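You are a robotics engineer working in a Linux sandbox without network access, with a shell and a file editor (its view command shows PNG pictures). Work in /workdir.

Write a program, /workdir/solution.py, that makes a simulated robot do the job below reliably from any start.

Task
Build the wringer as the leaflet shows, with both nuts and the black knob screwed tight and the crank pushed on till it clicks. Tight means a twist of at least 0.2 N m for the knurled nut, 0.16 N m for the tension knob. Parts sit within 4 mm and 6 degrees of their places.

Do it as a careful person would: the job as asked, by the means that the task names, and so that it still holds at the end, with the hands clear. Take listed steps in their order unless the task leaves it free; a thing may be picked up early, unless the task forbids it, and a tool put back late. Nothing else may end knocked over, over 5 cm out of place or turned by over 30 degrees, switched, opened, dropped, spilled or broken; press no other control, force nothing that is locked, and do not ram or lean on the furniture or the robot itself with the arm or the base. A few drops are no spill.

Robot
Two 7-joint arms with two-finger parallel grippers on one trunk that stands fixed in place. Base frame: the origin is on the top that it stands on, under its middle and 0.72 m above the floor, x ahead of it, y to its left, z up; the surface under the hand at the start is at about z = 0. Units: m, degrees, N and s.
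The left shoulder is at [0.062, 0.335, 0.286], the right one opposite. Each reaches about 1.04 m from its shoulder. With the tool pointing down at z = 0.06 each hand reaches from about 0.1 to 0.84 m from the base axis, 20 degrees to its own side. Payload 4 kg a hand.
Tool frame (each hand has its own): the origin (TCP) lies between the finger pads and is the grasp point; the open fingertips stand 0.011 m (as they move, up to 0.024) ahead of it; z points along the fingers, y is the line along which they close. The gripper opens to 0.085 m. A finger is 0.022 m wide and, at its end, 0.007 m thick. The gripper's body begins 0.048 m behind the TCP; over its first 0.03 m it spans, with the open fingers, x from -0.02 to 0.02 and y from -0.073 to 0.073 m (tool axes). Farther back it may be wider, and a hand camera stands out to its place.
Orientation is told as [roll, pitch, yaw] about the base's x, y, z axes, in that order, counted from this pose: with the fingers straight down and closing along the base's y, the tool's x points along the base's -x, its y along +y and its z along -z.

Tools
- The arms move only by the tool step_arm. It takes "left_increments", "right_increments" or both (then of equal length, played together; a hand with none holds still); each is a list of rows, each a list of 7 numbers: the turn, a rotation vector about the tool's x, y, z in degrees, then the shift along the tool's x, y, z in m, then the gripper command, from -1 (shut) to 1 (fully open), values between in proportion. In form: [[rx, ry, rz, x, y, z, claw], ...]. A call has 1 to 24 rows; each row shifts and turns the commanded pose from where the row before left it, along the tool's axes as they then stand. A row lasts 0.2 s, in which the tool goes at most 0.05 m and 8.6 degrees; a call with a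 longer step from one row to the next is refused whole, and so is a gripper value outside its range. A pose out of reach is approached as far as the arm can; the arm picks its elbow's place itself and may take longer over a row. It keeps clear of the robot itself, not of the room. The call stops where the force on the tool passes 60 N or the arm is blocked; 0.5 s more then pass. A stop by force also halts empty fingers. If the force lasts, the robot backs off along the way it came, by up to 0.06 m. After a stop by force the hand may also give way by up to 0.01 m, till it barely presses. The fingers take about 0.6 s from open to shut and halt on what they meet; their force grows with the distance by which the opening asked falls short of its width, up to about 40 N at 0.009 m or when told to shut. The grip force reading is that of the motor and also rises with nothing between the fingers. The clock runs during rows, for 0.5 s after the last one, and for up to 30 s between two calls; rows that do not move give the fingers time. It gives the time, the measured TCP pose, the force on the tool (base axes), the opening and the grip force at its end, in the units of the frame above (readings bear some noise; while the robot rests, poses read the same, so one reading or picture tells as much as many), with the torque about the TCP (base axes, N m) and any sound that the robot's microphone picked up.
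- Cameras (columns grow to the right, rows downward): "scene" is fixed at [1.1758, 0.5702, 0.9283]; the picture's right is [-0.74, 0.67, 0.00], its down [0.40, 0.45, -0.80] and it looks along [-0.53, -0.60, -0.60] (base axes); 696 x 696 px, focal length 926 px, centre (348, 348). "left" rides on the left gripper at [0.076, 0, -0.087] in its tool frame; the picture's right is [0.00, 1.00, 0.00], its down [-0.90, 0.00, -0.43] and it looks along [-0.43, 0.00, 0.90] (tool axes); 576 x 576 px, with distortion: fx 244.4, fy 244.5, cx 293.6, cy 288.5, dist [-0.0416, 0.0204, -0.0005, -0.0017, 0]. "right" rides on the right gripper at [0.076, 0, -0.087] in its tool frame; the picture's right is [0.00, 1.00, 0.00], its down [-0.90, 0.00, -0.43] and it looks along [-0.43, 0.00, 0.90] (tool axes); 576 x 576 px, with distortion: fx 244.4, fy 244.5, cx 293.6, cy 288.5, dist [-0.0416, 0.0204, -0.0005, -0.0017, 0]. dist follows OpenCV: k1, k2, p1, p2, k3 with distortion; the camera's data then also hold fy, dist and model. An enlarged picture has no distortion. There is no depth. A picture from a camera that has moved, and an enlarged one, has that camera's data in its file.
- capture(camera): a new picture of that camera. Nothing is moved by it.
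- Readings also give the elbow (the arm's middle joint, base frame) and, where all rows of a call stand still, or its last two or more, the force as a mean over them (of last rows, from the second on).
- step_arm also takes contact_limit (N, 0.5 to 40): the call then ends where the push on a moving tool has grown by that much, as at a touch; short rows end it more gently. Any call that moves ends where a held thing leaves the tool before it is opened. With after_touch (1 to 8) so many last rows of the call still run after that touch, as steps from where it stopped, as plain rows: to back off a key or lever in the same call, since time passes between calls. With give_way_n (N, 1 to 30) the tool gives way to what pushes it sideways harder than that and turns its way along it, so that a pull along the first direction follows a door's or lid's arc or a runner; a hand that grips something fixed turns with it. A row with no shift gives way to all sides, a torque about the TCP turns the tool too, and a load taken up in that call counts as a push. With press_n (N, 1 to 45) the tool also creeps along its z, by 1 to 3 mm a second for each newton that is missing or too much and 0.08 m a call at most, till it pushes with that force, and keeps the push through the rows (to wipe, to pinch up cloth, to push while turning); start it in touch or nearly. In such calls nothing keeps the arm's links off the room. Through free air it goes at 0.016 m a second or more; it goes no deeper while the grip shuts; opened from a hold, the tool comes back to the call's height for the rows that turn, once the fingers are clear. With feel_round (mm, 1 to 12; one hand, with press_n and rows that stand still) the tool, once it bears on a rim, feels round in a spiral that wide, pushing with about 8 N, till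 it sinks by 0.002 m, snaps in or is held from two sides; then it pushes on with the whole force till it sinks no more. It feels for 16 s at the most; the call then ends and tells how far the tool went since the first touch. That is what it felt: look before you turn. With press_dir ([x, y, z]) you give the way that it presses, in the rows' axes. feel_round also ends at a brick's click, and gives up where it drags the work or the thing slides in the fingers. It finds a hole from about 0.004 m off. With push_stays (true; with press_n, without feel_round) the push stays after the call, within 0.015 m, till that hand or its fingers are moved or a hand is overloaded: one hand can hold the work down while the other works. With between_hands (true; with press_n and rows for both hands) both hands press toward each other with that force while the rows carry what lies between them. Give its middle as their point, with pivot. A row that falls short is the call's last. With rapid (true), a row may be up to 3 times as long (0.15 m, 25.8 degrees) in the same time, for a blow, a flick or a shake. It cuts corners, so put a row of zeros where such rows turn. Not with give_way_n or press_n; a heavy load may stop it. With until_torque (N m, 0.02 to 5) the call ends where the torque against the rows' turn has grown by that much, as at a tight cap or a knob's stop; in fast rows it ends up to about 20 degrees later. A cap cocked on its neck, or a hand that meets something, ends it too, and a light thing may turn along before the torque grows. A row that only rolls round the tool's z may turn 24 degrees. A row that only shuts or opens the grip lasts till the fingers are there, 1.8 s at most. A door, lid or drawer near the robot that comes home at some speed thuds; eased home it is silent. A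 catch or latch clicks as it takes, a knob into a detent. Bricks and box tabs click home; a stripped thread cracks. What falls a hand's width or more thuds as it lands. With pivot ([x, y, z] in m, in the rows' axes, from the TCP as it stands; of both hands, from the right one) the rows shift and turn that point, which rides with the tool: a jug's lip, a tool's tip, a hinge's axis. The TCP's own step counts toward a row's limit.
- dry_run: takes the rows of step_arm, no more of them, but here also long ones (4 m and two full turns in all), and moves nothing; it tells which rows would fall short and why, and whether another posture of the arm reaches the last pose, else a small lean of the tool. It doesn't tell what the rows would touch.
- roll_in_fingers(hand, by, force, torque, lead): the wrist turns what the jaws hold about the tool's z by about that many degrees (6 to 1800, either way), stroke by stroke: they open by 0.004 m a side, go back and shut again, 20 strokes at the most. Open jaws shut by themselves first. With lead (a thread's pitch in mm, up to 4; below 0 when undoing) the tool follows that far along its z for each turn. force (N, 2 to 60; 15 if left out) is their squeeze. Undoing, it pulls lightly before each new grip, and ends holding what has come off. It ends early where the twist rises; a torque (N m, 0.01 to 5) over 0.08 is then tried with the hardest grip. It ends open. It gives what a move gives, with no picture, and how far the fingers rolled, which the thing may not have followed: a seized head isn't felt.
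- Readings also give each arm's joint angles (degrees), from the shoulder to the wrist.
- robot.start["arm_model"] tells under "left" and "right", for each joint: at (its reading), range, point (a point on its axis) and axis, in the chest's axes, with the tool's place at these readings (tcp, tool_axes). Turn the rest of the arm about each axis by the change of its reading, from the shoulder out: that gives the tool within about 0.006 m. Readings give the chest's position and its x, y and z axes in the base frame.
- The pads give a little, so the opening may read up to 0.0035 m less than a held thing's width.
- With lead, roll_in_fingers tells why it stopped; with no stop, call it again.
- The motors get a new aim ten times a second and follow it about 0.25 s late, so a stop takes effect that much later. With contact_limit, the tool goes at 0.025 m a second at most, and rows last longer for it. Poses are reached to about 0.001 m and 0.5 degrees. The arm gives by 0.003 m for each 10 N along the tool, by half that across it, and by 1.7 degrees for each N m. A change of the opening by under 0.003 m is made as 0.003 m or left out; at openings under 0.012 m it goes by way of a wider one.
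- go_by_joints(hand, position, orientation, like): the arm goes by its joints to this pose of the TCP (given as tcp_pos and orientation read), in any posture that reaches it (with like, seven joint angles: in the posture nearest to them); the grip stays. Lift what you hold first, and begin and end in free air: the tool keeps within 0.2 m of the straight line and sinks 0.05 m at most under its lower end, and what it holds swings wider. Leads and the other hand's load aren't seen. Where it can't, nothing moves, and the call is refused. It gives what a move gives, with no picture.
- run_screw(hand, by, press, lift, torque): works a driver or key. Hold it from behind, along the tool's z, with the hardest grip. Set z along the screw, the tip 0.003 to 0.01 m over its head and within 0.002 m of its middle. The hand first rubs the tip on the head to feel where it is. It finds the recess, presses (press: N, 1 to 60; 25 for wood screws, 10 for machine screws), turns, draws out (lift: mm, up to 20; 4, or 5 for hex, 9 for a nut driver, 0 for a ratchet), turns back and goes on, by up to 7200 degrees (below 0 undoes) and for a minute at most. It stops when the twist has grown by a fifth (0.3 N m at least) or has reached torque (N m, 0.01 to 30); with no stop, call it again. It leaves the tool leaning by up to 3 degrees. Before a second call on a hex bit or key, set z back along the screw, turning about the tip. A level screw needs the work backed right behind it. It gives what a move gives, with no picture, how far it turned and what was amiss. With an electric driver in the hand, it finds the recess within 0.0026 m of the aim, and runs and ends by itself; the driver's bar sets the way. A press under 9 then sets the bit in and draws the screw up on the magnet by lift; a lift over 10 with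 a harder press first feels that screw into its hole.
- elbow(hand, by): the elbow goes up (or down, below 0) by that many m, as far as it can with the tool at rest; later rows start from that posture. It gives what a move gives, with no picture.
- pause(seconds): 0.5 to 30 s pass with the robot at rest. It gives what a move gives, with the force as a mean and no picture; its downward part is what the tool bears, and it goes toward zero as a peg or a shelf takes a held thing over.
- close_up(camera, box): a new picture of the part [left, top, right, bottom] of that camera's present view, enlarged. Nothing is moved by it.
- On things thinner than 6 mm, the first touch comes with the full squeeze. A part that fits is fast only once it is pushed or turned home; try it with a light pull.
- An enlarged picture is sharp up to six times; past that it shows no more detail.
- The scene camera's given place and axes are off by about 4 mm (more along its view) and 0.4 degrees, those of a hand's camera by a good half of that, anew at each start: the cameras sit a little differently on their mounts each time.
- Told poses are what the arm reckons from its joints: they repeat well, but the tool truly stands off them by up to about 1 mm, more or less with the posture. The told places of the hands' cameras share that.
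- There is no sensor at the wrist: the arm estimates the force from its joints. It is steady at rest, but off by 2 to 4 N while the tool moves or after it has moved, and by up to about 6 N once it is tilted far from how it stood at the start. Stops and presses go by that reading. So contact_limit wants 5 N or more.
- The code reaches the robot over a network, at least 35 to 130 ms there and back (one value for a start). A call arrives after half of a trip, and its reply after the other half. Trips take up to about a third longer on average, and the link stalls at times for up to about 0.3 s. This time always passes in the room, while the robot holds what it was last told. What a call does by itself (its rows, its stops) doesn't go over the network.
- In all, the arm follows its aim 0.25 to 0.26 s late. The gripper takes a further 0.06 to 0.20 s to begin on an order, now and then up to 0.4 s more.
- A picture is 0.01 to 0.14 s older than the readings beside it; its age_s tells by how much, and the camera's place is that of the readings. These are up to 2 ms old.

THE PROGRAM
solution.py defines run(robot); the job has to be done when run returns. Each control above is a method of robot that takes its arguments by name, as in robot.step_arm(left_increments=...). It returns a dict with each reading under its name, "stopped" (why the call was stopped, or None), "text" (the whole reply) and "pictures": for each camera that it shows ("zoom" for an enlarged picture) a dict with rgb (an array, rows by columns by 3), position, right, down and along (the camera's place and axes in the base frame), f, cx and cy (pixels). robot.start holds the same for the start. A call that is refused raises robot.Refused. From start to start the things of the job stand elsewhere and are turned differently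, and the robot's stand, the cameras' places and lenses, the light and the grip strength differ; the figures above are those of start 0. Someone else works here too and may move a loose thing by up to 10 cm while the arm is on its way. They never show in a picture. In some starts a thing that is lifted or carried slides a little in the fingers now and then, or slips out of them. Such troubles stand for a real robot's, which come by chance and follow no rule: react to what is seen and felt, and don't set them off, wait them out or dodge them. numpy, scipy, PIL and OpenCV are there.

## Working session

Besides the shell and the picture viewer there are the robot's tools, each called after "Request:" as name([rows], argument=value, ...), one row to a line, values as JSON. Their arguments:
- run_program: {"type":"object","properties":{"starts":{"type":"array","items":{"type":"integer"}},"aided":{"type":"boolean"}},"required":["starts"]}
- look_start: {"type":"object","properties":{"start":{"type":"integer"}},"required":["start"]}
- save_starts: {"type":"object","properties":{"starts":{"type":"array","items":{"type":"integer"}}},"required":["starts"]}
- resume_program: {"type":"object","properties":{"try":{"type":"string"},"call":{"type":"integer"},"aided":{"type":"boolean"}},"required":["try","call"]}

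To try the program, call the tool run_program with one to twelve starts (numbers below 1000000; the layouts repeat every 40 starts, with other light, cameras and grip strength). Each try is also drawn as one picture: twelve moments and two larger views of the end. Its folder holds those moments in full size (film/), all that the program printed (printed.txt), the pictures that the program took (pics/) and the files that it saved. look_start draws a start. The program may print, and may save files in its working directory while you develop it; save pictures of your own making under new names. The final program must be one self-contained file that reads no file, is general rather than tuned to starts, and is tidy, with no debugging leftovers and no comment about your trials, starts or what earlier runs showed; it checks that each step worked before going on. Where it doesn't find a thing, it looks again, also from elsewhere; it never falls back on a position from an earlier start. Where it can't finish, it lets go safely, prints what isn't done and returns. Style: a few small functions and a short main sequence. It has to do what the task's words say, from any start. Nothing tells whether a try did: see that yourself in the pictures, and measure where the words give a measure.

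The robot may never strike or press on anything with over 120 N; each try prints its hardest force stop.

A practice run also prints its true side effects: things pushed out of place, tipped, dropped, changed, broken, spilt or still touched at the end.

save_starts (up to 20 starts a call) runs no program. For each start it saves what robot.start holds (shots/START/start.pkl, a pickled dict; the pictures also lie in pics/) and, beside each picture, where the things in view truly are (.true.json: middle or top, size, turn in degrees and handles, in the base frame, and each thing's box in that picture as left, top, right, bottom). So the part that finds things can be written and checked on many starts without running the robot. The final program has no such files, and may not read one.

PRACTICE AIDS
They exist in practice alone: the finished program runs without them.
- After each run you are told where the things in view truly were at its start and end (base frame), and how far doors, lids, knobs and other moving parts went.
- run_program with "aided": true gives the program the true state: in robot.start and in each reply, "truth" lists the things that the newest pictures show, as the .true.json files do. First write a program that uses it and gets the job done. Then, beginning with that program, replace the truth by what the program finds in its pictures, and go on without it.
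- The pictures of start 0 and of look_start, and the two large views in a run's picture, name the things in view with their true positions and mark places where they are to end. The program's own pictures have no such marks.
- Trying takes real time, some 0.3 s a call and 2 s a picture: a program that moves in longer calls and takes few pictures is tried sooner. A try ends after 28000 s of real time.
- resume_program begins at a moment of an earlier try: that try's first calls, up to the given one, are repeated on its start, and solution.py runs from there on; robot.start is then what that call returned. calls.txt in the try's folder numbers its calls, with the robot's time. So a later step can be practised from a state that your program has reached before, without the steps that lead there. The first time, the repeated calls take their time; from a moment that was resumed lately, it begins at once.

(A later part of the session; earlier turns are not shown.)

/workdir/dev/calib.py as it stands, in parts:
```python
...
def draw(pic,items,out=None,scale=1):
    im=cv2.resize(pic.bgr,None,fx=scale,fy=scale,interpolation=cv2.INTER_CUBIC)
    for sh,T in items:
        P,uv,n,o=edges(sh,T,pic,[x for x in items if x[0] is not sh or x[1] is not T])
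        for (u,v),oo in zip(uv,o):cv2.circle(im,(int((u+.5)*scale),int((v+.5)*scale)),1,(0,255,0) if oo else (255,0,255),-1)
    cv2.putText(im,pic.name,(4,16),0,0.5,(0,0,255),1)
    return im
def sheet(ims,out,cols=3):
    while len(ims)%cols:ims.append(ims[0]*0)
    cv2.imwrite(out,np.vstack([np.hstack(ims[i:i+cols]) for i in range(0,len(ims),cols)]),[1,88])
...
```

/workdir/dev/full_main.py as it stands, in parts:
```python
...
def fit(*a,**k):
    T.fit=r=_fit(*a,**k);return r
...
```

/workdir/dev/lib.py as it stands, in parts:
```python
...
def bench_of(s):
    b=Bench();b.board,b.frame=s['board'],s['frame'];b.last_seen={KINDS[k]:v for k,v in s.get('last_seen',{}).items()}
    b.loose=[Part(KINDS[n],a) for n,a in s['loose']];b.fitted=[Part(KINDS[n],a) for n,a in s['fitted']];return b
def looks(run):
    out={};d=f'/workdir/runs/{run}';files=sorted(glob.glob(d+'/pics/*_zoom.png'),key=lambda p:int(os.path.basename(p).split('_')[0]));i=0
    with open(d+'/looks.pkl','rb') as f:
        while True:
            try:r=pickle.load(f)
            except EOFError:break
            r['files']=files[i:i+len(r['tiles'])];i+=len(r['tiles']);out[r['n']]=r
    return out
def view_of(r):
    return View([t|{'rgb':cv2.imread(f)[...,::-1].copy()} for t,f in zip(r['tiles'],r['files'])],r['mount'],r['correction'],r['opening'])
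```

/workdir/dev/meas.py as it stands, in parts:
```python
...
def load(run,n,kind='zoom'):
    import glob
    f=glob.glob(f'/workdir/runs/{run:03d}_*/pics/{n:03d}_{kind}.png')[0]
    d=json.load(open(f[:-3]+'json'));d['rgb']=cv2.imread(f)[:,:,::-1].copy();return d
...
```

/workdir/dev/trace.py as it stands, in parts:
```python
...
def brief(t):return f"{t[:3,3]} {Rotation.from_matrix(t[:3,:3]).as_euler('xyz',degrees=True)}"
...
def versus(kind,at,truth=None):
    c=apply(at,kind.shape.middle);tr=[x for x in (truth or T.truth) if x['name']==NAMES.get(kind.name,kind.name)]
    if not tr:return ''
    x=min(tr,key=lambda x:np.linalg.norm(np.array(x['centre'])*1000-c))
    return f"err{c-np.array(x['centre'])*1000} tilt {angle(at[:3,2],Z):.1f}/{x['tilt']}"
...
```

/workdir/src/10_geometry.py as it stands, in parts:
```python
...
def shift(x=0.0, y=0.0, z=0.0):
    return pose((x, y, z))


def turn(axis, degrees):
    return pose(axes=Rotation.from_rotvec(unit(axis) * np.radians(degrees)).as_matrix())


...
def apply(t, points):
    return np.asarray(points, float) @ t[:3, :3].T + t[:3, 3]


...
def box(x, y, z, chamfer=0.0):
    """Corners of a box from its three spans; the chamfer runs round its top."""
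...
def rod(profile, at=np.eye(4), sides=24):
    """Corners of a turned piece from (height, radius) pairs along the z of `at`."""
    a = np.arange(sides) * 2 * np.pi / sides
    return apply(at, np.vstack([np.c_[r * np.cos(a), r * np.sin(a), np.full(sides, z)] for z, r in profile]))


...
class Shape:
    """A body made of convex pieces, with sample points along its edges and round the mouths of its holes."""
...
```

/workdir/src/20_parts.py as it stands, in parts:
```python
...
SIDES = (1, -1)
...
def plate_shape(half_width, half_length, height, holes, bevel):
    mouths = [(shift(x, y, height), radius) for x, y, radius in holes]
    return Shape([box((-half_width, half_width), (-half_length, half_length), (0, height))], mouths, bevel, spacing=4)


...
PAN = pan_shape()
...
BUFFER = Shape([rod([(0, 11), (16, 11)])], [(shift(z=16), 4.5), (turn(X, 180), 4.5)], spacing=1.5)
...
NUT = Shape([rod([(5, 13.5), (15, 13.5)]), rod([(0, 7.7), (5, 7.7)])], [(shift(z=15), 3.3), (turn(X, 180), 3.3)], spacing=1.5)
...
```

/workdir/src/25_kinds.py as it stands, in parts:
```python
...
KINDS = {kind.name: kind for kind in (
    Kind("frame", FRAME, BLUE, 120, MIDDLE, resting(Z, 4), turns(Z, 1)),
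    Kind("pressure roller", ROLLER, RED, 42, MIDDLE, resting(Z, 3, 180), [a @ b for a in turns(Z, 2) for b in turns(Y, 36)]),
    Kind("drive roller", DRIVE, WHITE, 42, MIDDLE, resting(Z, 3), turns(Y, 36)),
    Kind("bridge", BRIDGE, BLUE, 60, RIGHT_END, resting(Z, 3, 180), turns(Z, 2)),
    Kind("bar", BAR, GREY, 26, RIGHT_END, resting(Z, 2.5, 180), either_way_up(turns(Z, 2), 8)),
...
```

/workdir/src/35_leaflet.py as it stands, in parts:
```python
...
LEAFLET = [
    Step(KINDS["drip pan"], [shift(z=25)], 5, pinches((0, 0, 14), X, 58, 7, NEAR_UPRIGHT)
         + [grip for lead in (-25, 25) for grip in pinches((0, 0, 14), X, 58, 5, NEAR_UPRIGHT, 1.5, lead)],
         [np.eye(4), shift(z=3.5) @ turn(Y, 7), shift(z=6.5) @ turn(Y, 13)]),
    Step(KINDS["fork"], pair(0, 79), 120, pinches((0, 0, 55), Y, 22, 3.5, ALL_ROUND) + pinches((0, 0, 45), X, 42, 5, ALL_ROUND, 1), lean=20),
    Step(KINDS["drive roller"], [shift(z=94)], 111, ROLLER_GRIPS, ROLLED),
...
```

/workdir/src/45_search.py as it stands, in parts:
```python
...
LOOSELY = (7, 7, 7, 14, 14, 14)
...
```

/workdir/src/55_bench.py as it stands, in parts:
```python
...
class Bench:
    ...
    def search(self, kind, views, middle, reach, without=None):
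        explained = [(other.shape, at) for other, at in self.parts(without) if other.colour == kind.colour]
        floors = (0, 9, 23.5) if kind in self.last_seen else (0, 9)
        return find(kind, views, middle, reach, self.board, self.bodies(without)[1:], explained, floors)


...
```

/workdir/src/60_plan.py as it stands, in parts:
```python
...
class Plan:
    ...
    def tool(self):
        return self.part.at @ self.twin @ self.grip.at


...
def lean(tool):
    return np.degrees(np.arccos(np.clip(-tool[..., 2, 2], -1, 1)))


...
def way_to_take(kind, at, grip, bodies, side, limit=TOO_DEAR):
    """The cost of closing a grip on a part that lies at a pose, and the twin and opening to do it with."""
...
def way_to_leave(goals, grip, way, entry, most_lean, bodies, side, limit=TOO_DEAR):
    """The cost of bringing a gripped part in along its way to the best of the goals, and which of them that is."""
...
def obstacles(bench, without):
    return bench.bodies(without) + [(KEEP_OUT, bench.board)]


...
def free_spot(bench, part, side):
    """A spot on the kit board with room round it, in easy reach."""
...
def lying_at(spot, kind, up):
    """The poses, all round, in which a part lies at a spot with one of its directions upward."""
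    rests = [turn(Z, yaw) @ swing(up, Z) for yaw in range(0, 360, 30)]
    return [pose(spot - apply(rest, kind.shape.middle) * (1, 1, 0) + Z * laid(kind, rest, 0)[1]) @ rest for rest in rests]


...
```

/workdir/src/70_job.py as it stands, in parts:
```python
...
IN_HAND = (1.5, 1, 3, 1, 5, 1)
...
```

```bash
cd /workdir && cat > dev/t_dbg.py <<'E'
exec(open('/workdir/dev/lib.py').read())
for run,n,name in (('019_start19',6,'block'),('019_start25',8,'buffer'),('019_start12',8,'buffer')):
    b=bench_of(pickle.load(open(f'/workdir/runs/{run}/state{n}.pkl','rb'))['bench'])
    step=[s for s in LEAFLET if s.kind.name==name][0];part=[p for p in b.loose if p.kind is step.kind][0]
    bodies=obstacles(b,part);print(run,brief(part.at),brief(b.board))
    spot=free_spot(b,part,-1);print('spot',spot);rests=lying_at(spot,part.kind,Z)
    for g in step.grips:
        t=way_to_take(part.kind,part.at,g,bodies,-1);l=way_to_leave(rests,g,-Z,0,58,bodies,-1)
        if t[0]<np.inf or l[0]<np.inf and lean(g.at)>25:print(g.width,f'tilt {lean(g.at):.0f} take {t[0]:.1f} leave {l[0]:.1f}', t[1] and f'{lean(part.at@t[1][0]@g.at):.0f}')
E
python3 dev/t_dbg.py
```

```text
019_start19 [ 612.7 -130.1   10.9] [ -90.     0.  -110.6] [ 349.7 -330.     0. ] [0.  0.  0.1]
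spot [ 544.5 -159.8    9. ]
22 tilt 45 take inf leave 5.1 None
22 tilt 45 take inf leave 6.6 None
22 tilt 30 take inf leave 2.3 None
22 tilt 30 take inf leave 3.2 None
22 tilt 30 take inf leave 3.2 None
22 tilt 30 take inf leave 2.3 None
22 tilt 45 take inf leave 6.6 None
22 tilt 45 take inf leave 5.1 None
42 tilt 135 take 23.0 leave inf 45
42 tilt 135 take 8.2 leave inf 45
42 tilt 120 take 2.6 leave inf 30
42 tilt 120 take 3.1 leave inf 30
42 tilt 105 take 1.4 leave inf 15
42 tilt 105 take 0.7 leave inf 15
42 tilt 90 take 1.5 leave inf 0
42 tilt 90 take 0.0 leave inf 0
42 tilt 75 take 2.4 leave inf 15
42 tilt 75 take 0.6 leave inf 15
42 tilt 45 take inf leave 5.6 None
42 tilt 45 take inf leave 7.2 None
42 tilt 30 take inf leave 2.3 None
42 tilt 30 take inf leave 3.3 None
42 tilt 30 take inf leave 3.3 None
42 tilt 30 take inf leave 2.3 None
42 tilt 45 take inf leave 7.2 None
42 tilt 45 take inf leave 5.6 None
42 tilt 75 take 0.6 leave inf 15
42 tilt 75 take 2.4 leave inf 15
42 tilt 90 take 0.0 leave inf 0
42 tilt 90 take 1.5 leave inf 0
42 tilt 105 take 0.7 leave inf 15
42 tilt 105 take 1.4 leave inf 15
42 tilt 120 take 3.1 leave inf 30
42 tilt 120 take 2.6 leave inf 30
42 tilt 135 take 8.2 leave inf 45
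42 tilt 135 take 23.0 leave inf 45
019_start25 [653.9 -66.4  12.1] [  -6.7  -90.  -167.4] [ 399.1 -278.5    0. ] [ 0.   0.  -0.2]
spot [474.9 -18.7   9. ]
22 tilt 30 take inf leave 5.3 None
22 tilt 30 take inf leave 6.2 None
22 tilt 30 take inf leave 6.2 None
22 tilt 30 take inf leave 5.3 None
22 tilt 120 take 6.0 leave inf 31
22 tilt 105 take 0.7 leave inf 15
22 tilt 90 take 0.0 leave inf 0
22 tilt 90 take 0.0 leave inf 0
22 tilt 75 take 0.7 leave inf 15
22 tilt 60 take 6.0 leave inf 31
22 tilt 45 take inf leave 7.5 None
22 tilt 45 take inf leave 8.9 None
22 tilt 30 take inf leave 3.0 None
22 tilt 30 take inf leave 4.0 None
22 tilt 30 take inf leave 4.0 None
22 tilt 30 take inf leave 3.0 None
22 tilt 45 take inf leave 8.9 None
22 tilt 45 take inf leave 7.5 None
22 tilt 60 take 6.0 leave inf 31
22 tilt 75 take 0.7 leave inf 15
22 tilt 90 take 0.0 leave inf 0
22 tilt 90 take 0.0 leave inf 0
22 tilt 105 take 0.7 leave inf 15
22 tilt 120 take 6.0 leave inf 31
019_start12 [ 670.  -187.6    8.8] [   3.    90.  -178.9] [ 398.5 -379.9    0. ] [ 0.   0.  -0.2]
spot [474.7 -15.1   9. ]
22 tilt 30 take inf leave 5.3 None
22 tilt 30 take inf leave 6.2 None
22 tilt 30 take inf leave 6.2 None
22 tilt 30 take inf leave 5.3 None
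22 tilt 120 take 11.2 leave inf 31
22 tilt 105 take 3.5 leave inf 18
22 tilt 105 take 0.6 leave inf 15
22 tilt 90 take 0.0 leave inf 0
22 tilt 90 take 0.0 leave inf 0
22 tilt 75 take 0.6 leave inf 15
22 tilt 75 take 3.5 leave inf 18
22 tilt 60 take 11.2 leave inf 31
22 tilt 45 take inf leave 7.4 None
22 tilt 45 take inf leave 8.9 None
22 tilt 30 take inf leave 3.0 None
22 tilt 30 take inf leave 4.0 None
22 tilt 30 take inf leave 4.0 None
22 tilt 30 take inf leave 3.0 None
22 tilt 45 take inf leave 8.9 None
22 tilt 45 take inf leave 7.4 None
22 tilt 60 take 11.2 leave inf 31
22 tilt 75 take 3.5 leave inf 18
22 tilt 75 take 0.6 leave inf 15
22 tilt 90 take 0.0 leave inf 0
22 tilt 90 take 0.0 leave inf 0
22 tilt 105 take 0.6 leave inf 15
22 tilt 105 take 3.5 leave inf 18
22 tilt 120 take 11.2 leave inf 31
```

```bash
cd /workdir && cat > dev/t_dbg.py <<'E'
exec(open('/workdir/dev/lib.py').read())
L=looks('019_start0');ims=[]
ns=[n for n,r in L.items() if r['tag']=='inspect'][-2:];print(ns)
vs=[view_of(L[n]) for n in ns];b=bench_of(L[ns[0]]['state']);k=KINDS['nut'];p=[p for p in b.loose if p.kind is k][0]
up=fit(NUT,p.at,vs,[]);dn=fit(NUT,up.at@shift(z=20)@turn(X,180),vs,[])
for f in (up,dn):
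    print(f.share,f.amount,f.merit,brief(f.at))
    ims+=[draw(v,[(NUT,f.at)],crop=(apply(f.at,NUT.middle),24),size=400) for v in vs]
ims+=[draw(v,[],crop=(apply(f.at,NUT.middle),24),size=400) for v in vs]
sheet(ims,cols=3)
E
python3 dev/t_dbg.py
```

```text
[66, 67]
0.7933902191154442 42.25737761292682 2.882288041067593 [538.9 158.9  -4.9] [ -1.   -0.2 170.3]
0.7980024005305719 48.61919376470641 3.12380717065879 [538.9 158.6  15. ] [179.2  -0.1 170.2]
```

View /tmp/m.jpg

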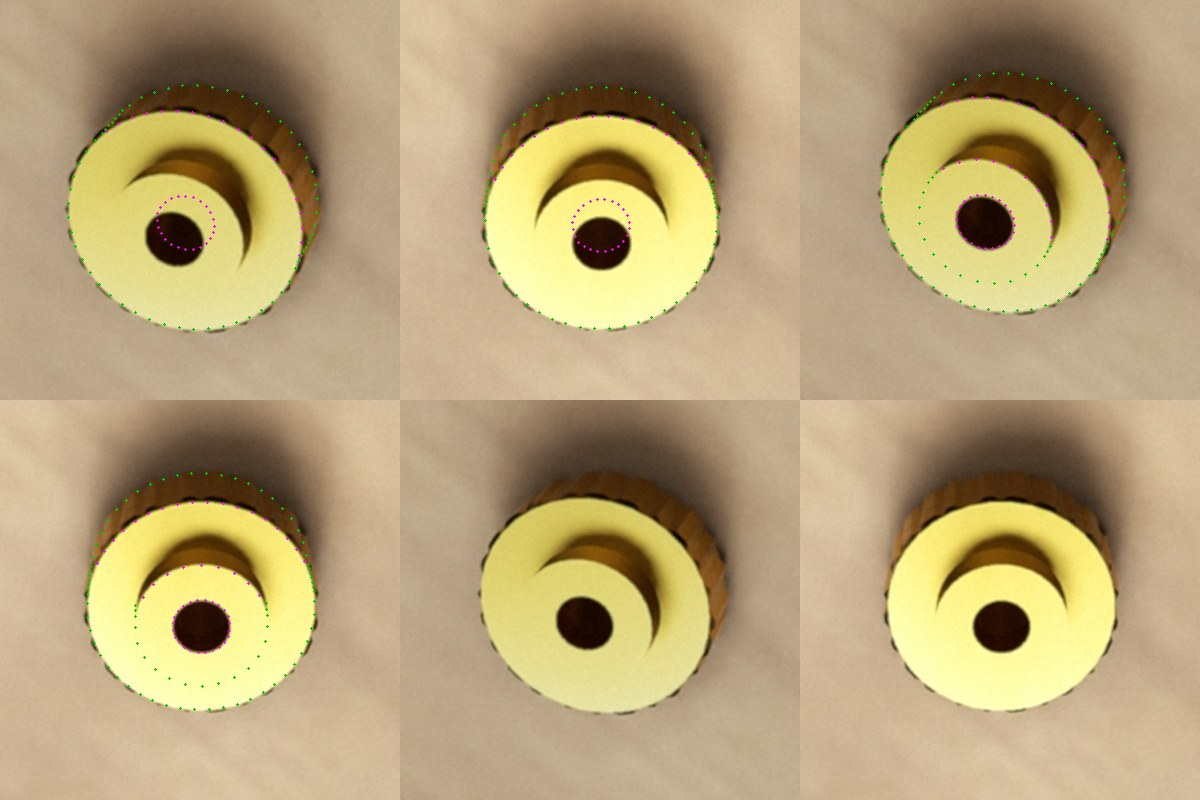

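```bash
cd /workdir && cat > dev/stats.py <<'E'
import sys,glob,re,collections,numpy as np
np.set_printoptions(precision=1,suppress=True,linewidth=200)
S=collections.defaultdict(list)
def vec(s):return np.array(s.split(),float)
for f in sorted(sum((glob.glob(f'/workdir/runs/{a}/log.txt') for a in sys.argv[1:]),[])):
    kind=None;share=0;seats=True
    for l in open(f):
        if l.startswith('== STEP'):kind=l.split(' call')[0].split(None,3)[3]
        if l.startswith('  choose (') :seats='seats True' in l
        m=re.search(r'shaken [\d.]+->([\d.]+)',l)
        if m:share=float(m[1])
        e=re.search(r'err\[([^\]]*)\]',l)
        if l.startswith('  inspect (') and e:S['inspect',kind].append(np.r_[share,vec(e[1])])
        if l.startswith('  sight (') and e and seats:S['sight',kind].append(np.r_[share,vec(e[1]),vec(re.search(r'axes\) \[([^\]]*)\]',l)[1])])
        if l.startswith('  seen_near (') and e:S['seen',kind].append(np.r_[float(re.search(r' (\d\.\d\d)/',l)[1]),vec(e[1]),float(re.search(r'OFF ([\d.]+)',l)[1])])
        if l.startswith('  slide_in (') and seats:S['slide',kind].append(np.r_[float(re.search(r'SHORT (\S+)',l)[1]),vec(re.search(r'off \[([^\]]*)\]',l)[1])[:2]])
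for k in sorted(S,key=lambda k:k[0]):
    a=np.array(S[k]);np.set_printoptions(precision=2 if 0 else 1)
    print(f'{k[0]:7s} {k[1]:15s} n{len(a):3d} first med {np.median(a[:,0]):.2f} [{a[:,0].min():.2f},{a[:,0].max():.2f}] med',np.median(a[:,1:],0),'max',np.abs(a[:,1:]).max(0))
E
python3 dev/stats.py '019_*'; cat dev/cal*.py | head -60
```

```text
inspect drip pan        n 12 first med 0.65 [0.58,0.73] med [-0.3  0.1 -1.5] max [1.6 1.4 3.5]
inspect fork            n 31 first med 0.90 [0.84,0.95] med [ 0.1  0.  -0.2] max [2.2 1.1 1.3]
inspect drive roller    n  9 first med 0.80 [0.76,0.88] med [-0.4  0.   0.1] max [1.  1.  1.4]
inspect pressure roller n  9 first med 0.86 [0.80,0.88] med [-0.3  0.   0.2] max [1.2 1.1 1. ]
inspect block           n 52 first med 0.85 [0.78,0.91] med [-0.3  0.  -0.1] max [1.  1.1 1.6]
inspect buffer          n 11 first med 0.96 [0.94,0.97] med [0.  0.4 0.1] max [1.1 1.1 2. ]
inspect bar             n  4 first med 0.72 [0.72,0.74] med [-0.5  0.2 -0.8] max [1.2 1.  1.1]
inspect bridge          n  4 first med 0.78 [0.69,0.82] med [ 0.2  0.  -0.2] max [0.6 1.1 1. ]
inspect nut             n 10 first med 0.85 [0.79,0.89] med [ 0.2  0.5 -0.6] max [0.7 1.8 5.4]
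inspect knob            n  6 first med 0.66 [0.52,0.94] med [-0.1  0.6  0.1] max [3.6 1.7 1.1]
inspect feed board      n  3 first med 0.79 [0.76,0.84] med [ 0.7 -0.2 -0.3] max [0.8 1.2 0.7]
inspect crank           n  3 first med 0.79 [0.78,0.80] med [-0.4  0.4 -0.6] max [0.8 1.1 1.2]
seen    drip pan        n 11 first med 0.79 [0.62,0.91] med [-0.2  0.7 -1.   2.8] max [1.2 1.9 2.9 4.5]
seen    fork            n 19 first med 0.88 [0.83,0.92] med [0.  0.4 0.2 0.8] max [1.8 1.7 0.8 1.2]
seen    drive roller    n  9 first med 0.82 [0.79,0.83] med [ 0.1 -0.4 -0.2  1.4] max [1.4 1.3 1.  1.9]
seen    pressure roller n  9 first med 0.82 [0.75,0.85] med [ 0.   0.2 -0.1  1.7] max [1.4 1.4 0.9 2.2]
seen    block           n 15 first med 0.82 [0.74,0.89] med [-0.3  0.4  0.4  1.2] max [1.3 1.3 1.4 2.6]
seen    buffer          n 10 first med 0.93 [0.88,0.94] med [0.1 0.5 0.4 1.3] max [0.7 1.  1.  1.7]
seen    bar             n  4 first med 0.83 [0.80,0.86] med [-0.2  0.7 -0.2  1.9] max [1.3 1.2 1.  2. ]
seen    bridge          n  4 first med 0.87 [0.85,0.88] med [0.2 0.1 0.1 0.8] max [0.8 0.7 0.8 1.3]
seen    nut             n 18 first med 0.85 [0.79,0.90] med [-0.2  0.6 -1.2  2.5] max [1.6 1.5 5.1 5.8]
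seen    knob            n  6 first med 0.79 [0.74,0.95] med [-0.2  0.1 -0.5  2. ] max [1.1 1.3 1.2 2.4]
seen    feed board      n  3 first med 0.88 [0.84,0.91] med [ 0.   0.  -0.6  1.7] max [1.2 1.  0.8 2.5]
seen    crank           n  3 first med 0.71 [0.68,0.72] med [0.1 0.7 1.1 1.7] max [0.2 1.4 1.5 1.8]
sight   drip pan        n 12 first med 0.59 [0.41,0.71] med [-0.  -0.2 -3.2  0.1 -0.1  1.4] max [1.2 2.4 5.5 3.5 0.6 4.8]
sight   fork            n 19 first med 0.90 [0.88,0.92] med [-0.2 -0.1  0.   0.   0.2 -0.1] max [0.8 1.3 0.9 1.7 0.5 1.4]
sight   drive roller    n 10 first med 0.77 [0.69,0.83] med [-0.2 -0.2  0.6 -0.1  0.  -1.1] max [1.  1.7 4.2 1.3 0.7 3. ]
sight   pressure roller n  9 first med 0.76 [0.75,0.80] med [-0.4  0.1  0.1 -0.2  0.  -0.3] max [0.9 1.2 4.3 1.2 0.7 3.2]
sight   block           n 15 first med 0.88 [0.81,0.91] med [-0.3  0.   0.   0.1  0.   0.1] max [1.2 0.9 0.9 1.1 0.1 1.2]
sight   buffer          n 12 first med 0.64 [0.61,0.67] med [-1.4  0.1 -2.  -1.2 -0.1  1.7] max [4.4 0.9 5.7 4.3 0.5 5.9]
sight   bar             n  4 first med 0.80 [0.78,0.82] med [ 0.2 -0.2 -1.   0.1  0.   0.1] max [1.1 1.  1.4 0.5 0.1 0.4]
sight   bridge          n  4 first med 0.80 [0.74,0.82] med [-0.2  0.9  0.   0.5  0.1 -0.8] max [0.4 1.  0.4 0.7 0.2 1.3]
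sight   nut             n  8 first med 0.85 [0.74,0.90] med [ 0.1  0.5 -1.1  0.1  0.  -0.2] max [1.4 0.8 4.5 1.4 0.1 2.6]
sight   knob            n  3 first med 0.93 [0.82,0.94] med [-0.2  0.  -0.5 -0.5  0.1  0.3] max [0.3 0.2 1.6 1.4 0.3 2.8]
sight   feed board      n  3 first med 0.83 [0.81,0.84] med [ 0.3  0.1  0.5 -0.1  0.1 -0.7] max [0.6 0.6 0.7 0.3 0.2 1. ]
sight   crank           n  3 first med 0.74 [0.72,0.74] med [ 0.1  0.7 -0.2  0.7  0.1 -0.3] max [0.5 0.9 3.6 1.3 0.2 2.9]
slide   drip pan        n 12 first med -2.15 [-3.70,3.80] med [-0.1 -0.1] max [1.  1.8]
slide   fork            n 19 first med 0.10 [-1.00,0.70] med [0.2 0. ] max [1.3 1. ]
slide   drive roller    n 10 first med 0.95 [0.60,3.90] med [-0.1 -0.2] max [0.9 1.5]
slide   pressure roller n  9 first med 0.40 [-0.40,3.00] med [0.1 0.3] max [1.2 2.5]
slide   block           n 15 first med 0.50 [-0.40,2.40] med [ 0.  -0.3] max [0.6 0.8]
slide   buffer          n 12 first med -1.25 [-5.60,20.00] med [ 0.  -0.3] max [4.6 5. ]
slide   bar             n  4 first med -0.80 [-6.30,0.10] med [0.5 0.1] max [0.8 0.8]
slide   bridge          n  4 first med 0.70 [0.20,1.10] med [0.3 0.2] max [0.8 0.2]
slide   nut             n  8 first med -0.65 [-4.00,1.30] med [-0.2 -0.1] max [1.6 1.2]
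slide   knob            n  3 first med -1.20 [-1.30,-0.70] med [ 1.5 -1.5] max [1.9 1.5]
slide   feed board      n  3 first med 1.00 [1.00,1.00] med [-0.1  0. ] max [0.8 0.3]
slide   crank           n  3 first med -0.60 [-4.00,0.40] med [ 0.1 -0.6] max [0.6 4. ]
exec(open('/workdir/dev/calib.py').read())
def frame(px0,px,py,pz0,pz,xi,xo,yi,yo,zs,zt,ch,sx,sy,sr,sz,ax,az0,az1,ayi,ayo,lx0,lx1,gx,gy,gr,gz,rx0,rx1,ry0,ry1,rz,ey0,ey1,ex,bev):
    P=[box((px0,px),(-py,py),(pz0,pz),1.2)]
    for s in(1,-1):
        y=(s*yi,s*yo)
        P+=[box((-xo,xo),y,(pz,zs)),box((xi,xo),y,(zs,zt),ch),box((-xi,-xo),y,(zs,zt),ch),rod([(zt,sr),(sz-1,sr),(sz,sr-1)],shift(-s*sx,s*sy)),
            box((xo,ax),(s*ayi,s*ayo),(az0,az1)),box((lx0,lx1),(s*ayi,s*ayo),(pz,az0)),rod([(az1,gr),(gz-1,gr),(gz,gr-1)],shift(gx,s*gy)),box((-ex,ex),(s*ey0,s*ey1),(pz,rz),1)]
        P+=[box((t*rx0,t*rx1),(s*ry0,s*ry1),(pz,rz),1) for t in(1,-1)]
    return Shape(P,bevel=bev,spacing=3)
FP=dict(px0=-60,px=84,py=148,pz0=9,pz=21,xi=15,xo=31,yi=119,yo=131,zs=75,zt=196,ch=2,sx=23,sy=125,sr=3,sz=222,ax=78,az0=86,az1=97,ayi=119,ayo=131,lx0=56,lx1=68,gx=62,gy=125,gr=4,gz=112,rx0=31,rx1=36,ry0=58,ry1=82,rz=25,ey0=102,ey1=107,ex=12,bev=0.4)
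pics={}
def add(run,ns,h):
    for n in ns:pics[f'{run}_{n}']=Pic(run,n,h)
    return [f'{run}_{n}' for n in ns]
fp=add(5,[41,42,43,48],'right')+add(6,[23,24,29,30],'left')+add(6,[40,41,42,45,46,47,50,51,52,55,56,57],'right')
objs={'frame':dict(build=frame,par=FP,free=[k for k in FP if k not in('bev','pz0')],T=shift(350,-330,0),sig=[2,2,.3,.05,.05,.2],pics=fp)}
cams={'left':np.zeros(6),'right':np.zeros(6)}
if __name__=='__main__':
    calibrate(objs,pics,cams,[(5,0),(4,0),(3,0),(3,0),(2.5,1),(2,1),(1.5,1),(1,1),(.8,1),(.6,1)])
    o=objs['frame'];sheet([draw(pics[k],[(o['sh'],o['T'])]) for k in['5_41','5_42','6_23','6_29','6_45','6_56']],'/workdir/pics/m1.jpg')
    for k,p in pics.items():print(k,p.e)
import os;os.environ['OMP_NUM_THREADS']=os.environ['OPENBLAS_NUM_THREADS']='1'
src=open('/workdir/dev/cal1.py').read().split("if __name__")[0];exec(src)
AY=turn(X,-90)
def fork(bx,y,zb,sx,zt,ch,lx,ly,lz):
    P=[box((-bx,bx),(-y,y),(0,zb))]
    for s in(1,-1):
        P+=[box((s*sx,s*bx),(-y,y),(zb,zt),ch)]+[box((s*bx,s*lx),(t*ly,t*y),(0,lz)) for t in(1,-1)]
    return Shape(P,bevel=.4,spacing=1.5)
def block(bx,y,zb,lx,ly,r,zt,ch):
    return Shape([box((-bx,bx),(-y,y),(0,zb)),rod([(zb,r),(zt-ch,r),(zt,r-ch)])]+[box((s*bx,s*lx),(t*ly,t*y),(0,zb)) for t in(1,-1) for s in(1,-1)],bevel=.3,spacing=1.5)
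def buf(r,h,ri):return Shape([rod([(0,r),(h,r)])],[(shift(z=h),ri),(turn(X,180),ri)],spacing=1.5)
def nut(r,rc,zc,h,ri):return Shape([rod([(0,rc),(zc,rc)]),rod([(zc,r),(h,r)])],[(shift(z=h),ri),(turn(X,180),ri)],spacing=1.5)
def knob(rs,zs,rn,zn,r,h,c0,c1):return Shape([rod([(0,rs-.7),(.7,rs),(zs,rs)]),rod([(zs,rn),(zn,rn)]),rod([(zn,r-c0),(zn+c0,r),(h-c1,r),(h,r-c1)])],spacing=1.5)
def pan(x,y,h,w,fl):return Shape([box((-x,x),(-y,y),(0,fl))]+[box((s*x,s*(x-w)),(-y,y),(fl,h)) for s in(1,-1)]+[box((-x+w,x-w),(s*y,s*(y-w)),(fl,h)) for s in(1,-1)],spacing=3)
def roller(r,yb,rc,yc,cc,ra,ya,rs=0,ys=0):
    return Shape([rod([(-yb,r-1),(1-yb,r),(yb-1,r),(yb,r-1)],AY,32),rod([(-yc,rc-cc),(cc-yc,rc),(yc-cc,rc),(yc,rc-cc)],AY),rod([(-ya,ra),(ya,ra)],AY)]+([rod([(ya,rs),(ys-.7,rs),(ys,rs-.7)],AY)] if rs else []),spacing=3)
def plate(x,y,h,hx,hy,r,rc=0,bev=.3):
    H=[(shift(-s*hx,s*hy,h),r) for s in(1,-1)]+([(shift(z=h),rc)] if rc else [])
    return Shape([box((-x,x),(-y,y),(0,h))],H,bevel=bev,spacing=3)
def crank(r,yh,ri,ax,ya,zt,zb,zh,rh,ye,c):
    arm=np.array([(s*a,y,z) for s in(1,-1) for y in(yh,ya) for a,z in((ax-c,zt),(ax-c*.3,zt-c*.3),(ax,zt-c),(ax,c-zb),(ax-c*.3,c*.3-zb),(ax-c,-zb))])
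    return Shape([rod([(0,r),(yh,r)],AY),arm,rod([(ya,rh),(ye-3,rh),(ye,rh-2)],shift(z=-zh)@AY)],[(turn(X,90),ri)],spacing=1.5)
def cradle(xi,xo,y0,y1,h):return Shape([box((s*xi,s*xo),(y0,y1),(0,h)) for s in(1,-1)],bevel=.4)
def board(x0,x1,y0,y1):return Shape([box((x0,x1),(y0,y1),(0,9))],bevel=.4,spacing=6)
L=lambda r,*n:add(r,n,'left');Rr=lambda r,*n:add(r,n,'right')
def ob(name,build,par,T,pp,sig=(.6,.6,.3,.2,.2,.6),fix=()):objs[name]=dict(build=build,par=par,free=[k for k in par if k not in fix],T=T,sig=list(sig),pics=pp)
ob('fork',fork,dict(bx=14.2,y=11,zb=12,sx=5.6,zt=60,ch=2.5,lx=21,ly=6.8,lz=57),shift(400,-115,9),L(5,6,15,32)+L(6,29)+Rr(5,42),fix=('zt',))
ob('block',block,dict(bx=14.2,y=11,zb=22,lx=21,ly=6.8,r=4,zt=45,ch=1),shift(480,-120,9),L(5,7,13,33)+L(6,26,32))
ob('block2',block,dict(bx=14.2,y=11,zb=22,lx=21,ly=6.8,r=4,zt=45,ch=1),shift(353,-65,9)@turn(Z,107),L(5,8,34)+L(6,25,31))
ob('buf',buf,dict(r=10.7,h=16,ri=4.5),shift(542,-78,9),L(5,14,35))
ob('buf2',buf,dict(r=10.7,h=16,ri=4.5),shift(578,-148,9),L(5,35)+L(6,26))
ob('stand',buf,dict(r=10,h=24,ri=4.5),shift(503,-5,9),L(5,20,22,35))
ob('nut',nut,dict(r=13.5,rc=7,zc=5,h=15,ri=3),shift(541,113,13.5)@turn(Z,-2)@turn(X,-90)@shift(z=-7.5),L(5,21),sig=(.5,.5,.5,2,2,.01),fix=('h',))
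ob('knob',knob,dict(rs=3,zs=23,rn=7,zn=31,r=17,h=46,c0=1.5,c1=2.5),shift(530,32,26.5)@turn(Z,97)@turn(X,-90)@shift(z=-23),L(5,20),sig=(.5,.5,.5,2,2,.01))
ob('pan',pan,dict(x=29,y=100,h=24,w=2,fl=2),shift(379,106,20)@turn(Z,88)@turn(Y,15)@shift(z=-12),L(5,27),sig=(.5,.5,.5,1,1,1),fix=('fl',))
ob('drive',roller,dict(r=21,yb=102,rc=9,yc=113,cc=2,ra=5,ya=141,rs=4,ys=159),shift(491,-330,30),Rr(5,48,49,50,41)+L(6,26,32),sig=(.5,.5,.5,.2,.01,.2))
ob('press',roller,dict(r=21,yb=102,rc=9,yc=113,cc=2,ra=5,ya=141),shift(564,-330,30),Rr(5,48,49,50)+L(6,26),sig=(.5,.5,.5,.2,.01,.2))
ob('bar',plate,dict(x=13,y=136,h=8,hx=0,hy=125,r=4.7),shift(435,-545,17)@turn(Z,90),Rr(5,55,56,57)+Rr(6,45,61),fix=('hx',))
ob('feed',plate,dict(x=23,y=136,h=8,hx=0,hy=125,r=4.7),shift(435,-623,17)@turn(Z,90),Rr(5,55,56,58)+Rr(6,45,61),fix=('hx',))
```

```bash
cd /workdir && cat > dev/t_dbg.py <<'E'
exec(open('/workdir/dev/lib.py').read())
ims=[]
for run in('019_start25','019_start3'):
    L=looks(run)
    ns=[n for n,r in L.items() if r['tag']=='inspect'][:2];vs=[view_of(L[n]) for n in ns];b=bench_of(L[ns[0]]['state']);p=[p for p in b.loose if p.kind.name=='drip pan'][0]
    f=fit(PAN,p.at,vs,[]);ims+=[draw(vs[1],[(PAN,f.at)],crop=(apply(f.at,(0,s*75,12)),45),size=480) for s in(1,-1)]
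    r=[r for r in L.values() if r['tag']=='sight' and r['load'][0]=='buffer'][0];v=view_of(r);at=v.tool@r['load'][1]
    ims.append(draw(v,[(BUFFER,at)],crop=(apply(at,BUFFER.middle),22),size=480))
sheet(ims,cols=3)
E
python3 dev/t_dbg.py
```

```text
(no output)
```

View /tmp/m.jpg

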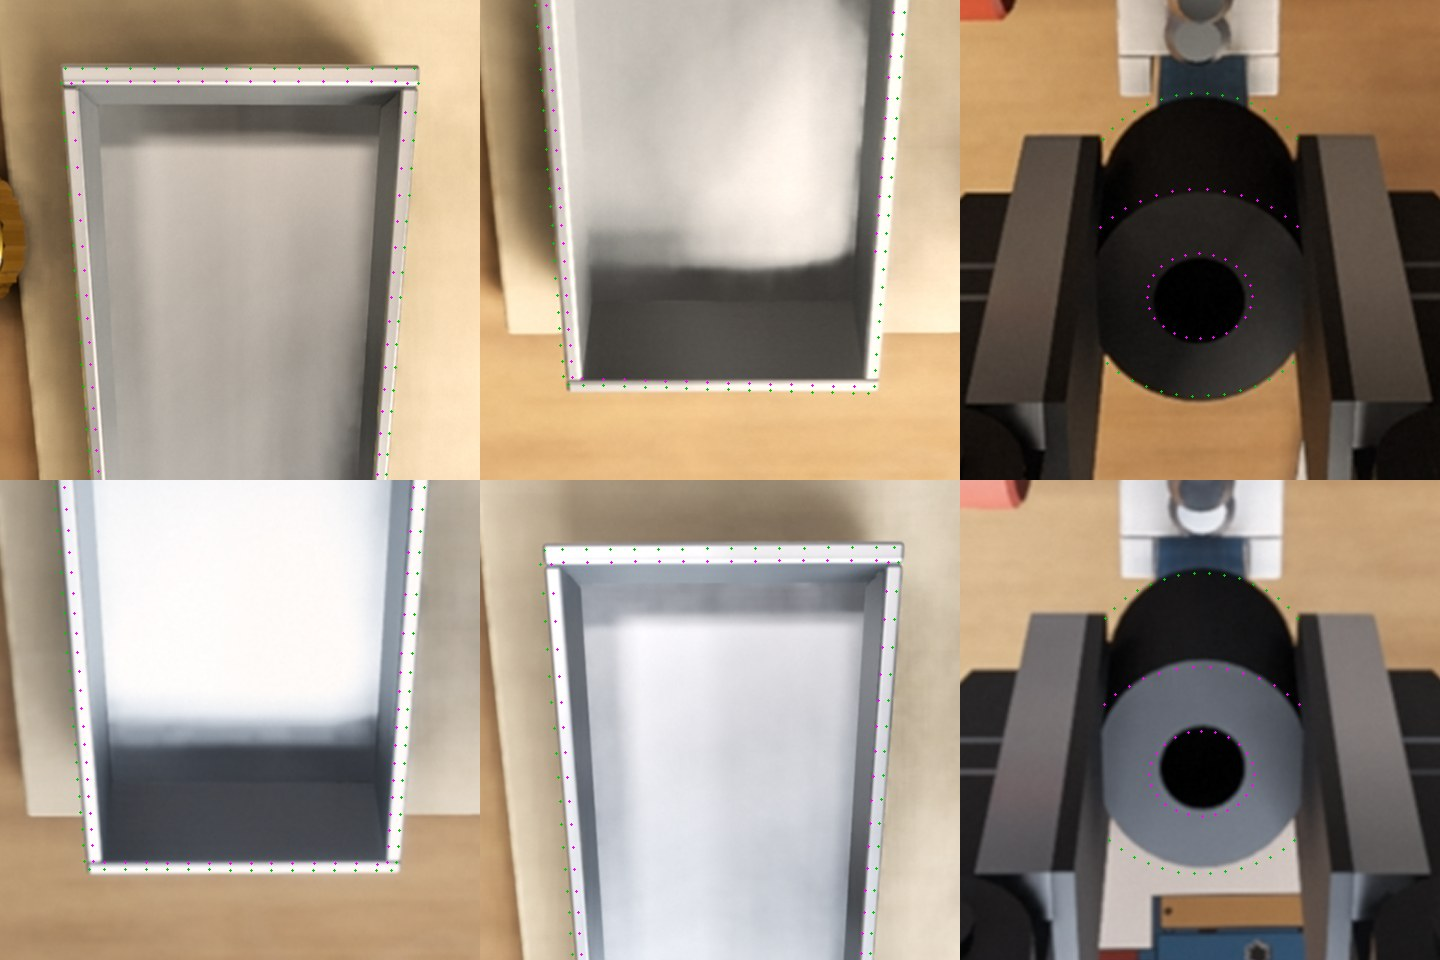

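```bash
cd /workdir && cat > dev/t_dims.py <<'E'
exec(open('/workdir/dev/lib.py').read())
def pan(x,y,w,we,fl,bev):
    return Shape([box((-x,x),(-y,y),(0,fl))]+[box((s*x,s*(x-w)),(-y,y),(fl,24)) for s in SIDES]+[box((-x+w,x-w),(s*y,s*(y-we)),(fl,24)) for s in SIDES],bevel=bev,spacing=4)
def sq(sx,sy,hx,hy):
    s=Shape([rod([(0,11),(16,11)])*(sx,sy,1)],[(np.diag([hx,hy,1,1])@shift(z=16),4.5),(np.diag([hx,hy,1,1])@turn(X,180),4.5)],spacing=1.5);return s
def nut(r,rc,h,ri,bev):return Shape([rod([(5,r),(h,r)]),rod([(0,rc),(5,rc)])],[(shift(z=h),ri),(turn(X,180),ri)],bevel=bev,spacing=1.5)
def bar(x,y,ri,bev):return plate_shape(x,y,8,[(0,s*125,ri) for s in SIDES],bev)
which=sys.argv[1];name={'pan':'drip pan','sq':'buffer'}.get(which,which);cases=[]
for run in sorted(glob.glob('/workdir/runs/019_*')):
    L=looks(run.split('/')[-1]);rs=list(L.values())
    for i,r in enumerate(rs):
        if r['tag']=='sight' and r['load'][0]==name:
            v=view_of(r);cases.append(([v],v.tool@r['load'][1],IN_HAND,v.tool[:3,:3],rs[i]['truth']))
            if which!='sq' and rs[i-1]['tag']=='inspect':
                vs=[view_of(q) for q in rs[i-2:i]];b=bench_of(rs[i-1]['state']);tgt=vs[1].tool[:3,3]+70*vs[1].tool[:3,2]
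                p=min((p for p in b.loose if p.kind.name==name),key=lambda p:np.linalg.norm(p.at[:3,3]-tgt));cases.append((vs,fit(p.kind.shape,p.at,vs,[]).at,LOOSELY,np.eye(3),rs[i-1]['truth']))
            if which in('pan',):break
par={'pan':dict(x=29,y=100,w=2.6,we=2.8,fl=2,bev=0.3),'sq':dict(sx=1,sy=0.88,hx=1,hy=0.88),'nut':dict(r=13.5,rc=7.7,h=15,ri=3.3,bev=0.1),'bar':dict(x=13,y=136,ri=4.55,bev=.3)}[which]
build=globals()[which];cases=cases[:12]
def score(par,show=False):
    sh=build(**par);fs=[fit(sh,at,vs,[],sp,ax) for vs,at,sp,ax,_ in cases]
    if show:
        for f,c in zip(fs,cases):print(f'{f.share:.2f}',len(c[0]),versus(KINDS[name],f.at,c[4]))
    return np.mean([f.share for f in fs])
cur=score(par,True);print(cur)
for d in ((0.02,0.01) if which=='sq' else (0.3,0.15)):
    for k in par:
        for s in(1,-1):
            while True:
                q=par|{k:round(par[k]+s*d,3)};v=score(q)
                if v>cur+0.001:par,cur=q,v
                else:break
print(par,score(par,True))
E
export OMP_NUM_THREADS=1 OPENBLAS_NUM_THREADS=1; (python3 dev/t_dims.py pan > /tmp/a; python3 dev/t_dims.py bar >/tmp/d) & (python3 dev/t_dims.py sq > /tmp/b; python3 dev/t_dims.py nut >/tmp/c); wait; for f in a b c d; do tail -13 /tmp/$f; grep -m1 '^0\.[0-9]*$' /tmp/$f; done
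```

```text
0.83 1 err[ 0.6 -0.1 -1. ] tilt 0.3/6
0.62 2 err[-0.6  0.9  1.4] tilt 15.3/15
0.36 1 err[0.4 0.1 8.8] tilt 0.5/1
0.83 2 err[ 0.4 -0.3 -0.1] tilt 1.2/0
0.88 1 err[0.4 0.3 0.6] tilt 0.3/2
0.83 2 err[-0.3  0.3  1.4] tilt 12.2/12
0.88 1 err[-1.  -0.8  0.3] tilt 0.3/0
0.92 2 err[-0.  -0.4 -0.1] tilt 0.5/0
0.86 1 err[-0.  -0.2 -0.7] tilt 13.1/14
0.89 2 err[-0.1 -1.   0.3] tilt 4.4/4
0.87 1 err[0.4 0.4 0. ] tilt 0.3/1
0.88 2 err[-0.2  0.8  1.3] tilt 0.3/0
{'x': 28.7, 'y': 99.85, 'w': 2.6, 'we': 2.5, 'fl': 2, 'bev': 0.3} 0.8043410263684717
0.7712802138689079
0.87 1 err[-1.5  0.1 -1.6] tilt 0.3/0
0.88 1 err[-1.3 -0.2 -2.1] tilt 0.4/0
0.90 1 err[-1.7 -0.6 -1.5] tilt 0.7/0
0.89 1 err[-0.3  1.1 -0.4] tilt 0.2/0
0.89 1 err[-0.8 -0.1 -0.9] tilt 0.4/0
0.86 1 err[-0.8  0.9 -1.1] tilt 0.4/0
0.88 1 err[-1.2  0.7 -1.1] tilt 4.3/4
0.89 1 err[-0.8  0.1 -1.9] tilt 2.7/2
0.91 1 err[-1.   1.2 -1.5] tilt 0.1/0
0.86 1 err[-0.3  0.5 -0.6] tilt 0.6/0
0.89 1 err[-0.5  0.2 -3.4] tilt 3.5/2
0.89 1 err[-0.7  1.3 -1. ] tilt 0.5/0
{'sx': 1.02, 'sy': 0.86, 'hx': 1, 'hy': 0.88} 0.8847277259965244
0.8541175025837768
0.84 1 err[-1.3  0.9 -2.5] tilt 2.0/4
0.88 2 err[ 0.2  1.1 -0.9] tilt 7.9/12
0.75 1 err[ 0.3  0.9 -5.2] tilt 1.0/179
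0.80 2 err[-0.2  0.7 -5.7] tilt 0.9/180
0.90 1 err[-0.5  0.2 -2.2] tilt 1.9/0
0.86 2 err[-0.1  0.3 -1.8] tilt 3.1/0
0.86 1 err[-0.8 -1.3  0.1] tilt 91.9/90
0.88 2 err[-0.1  0.4  0.8] tilt 91.3/90
0.88 1 err[-0.9 -0.1  0.6] tilt 0.5/1
0.80 2 err[ 0.4 -0.4 -2. ] tilt 89.3/90
0.85 1 err[ 0.1  1.2 -1.3] tilt 2.6/1
0.88 2 err[0.7 1.8 2. ] tilt 0.6/0
{'r': 13.65, 'rc': 7.7, 'h': 15.15, 'ri': 3.3, 'bev': 0.25} 0.8494066069076579
0.8399173980717403
0.74 2 err[-0.6  0.8 -0.1] tilt 3.1/0
0.79 1 err[-0.1 -1.1 -1.1] tilt 1.1/0
0.73 2 err[-1.7 -0.7 -0.3] tilt 3.6/0
0.763612222267221
0.86 1 err[0.1 1.5 0.3] tilt 0.2/0
0.84 2 err[-0.4  0.8 -1.1] tilt 1.5/0
0.85 1 err[ 0.8 -0.4  2. ] tilt 0.9/0
0.84 2 err[-0.1 -0.5  0.4] tilt 1.7/0
0.87 1 err[0.1 0.4 0.5] tilt 0.6/0
0.85 2 err[-0.6  0.9 -0.7] tilt 1.7/0
0.83 1 err[-0.1 -1.   0.6] tilt 0.9/0
0.84 2 err[-1.6 -0.6 -0.9] tilt 2.4/0
{'x': 12.85, 'y': 136.6, 'ri': 4.85, 'bev': 0.45} 0.848852220798981
0.763612222267221
```

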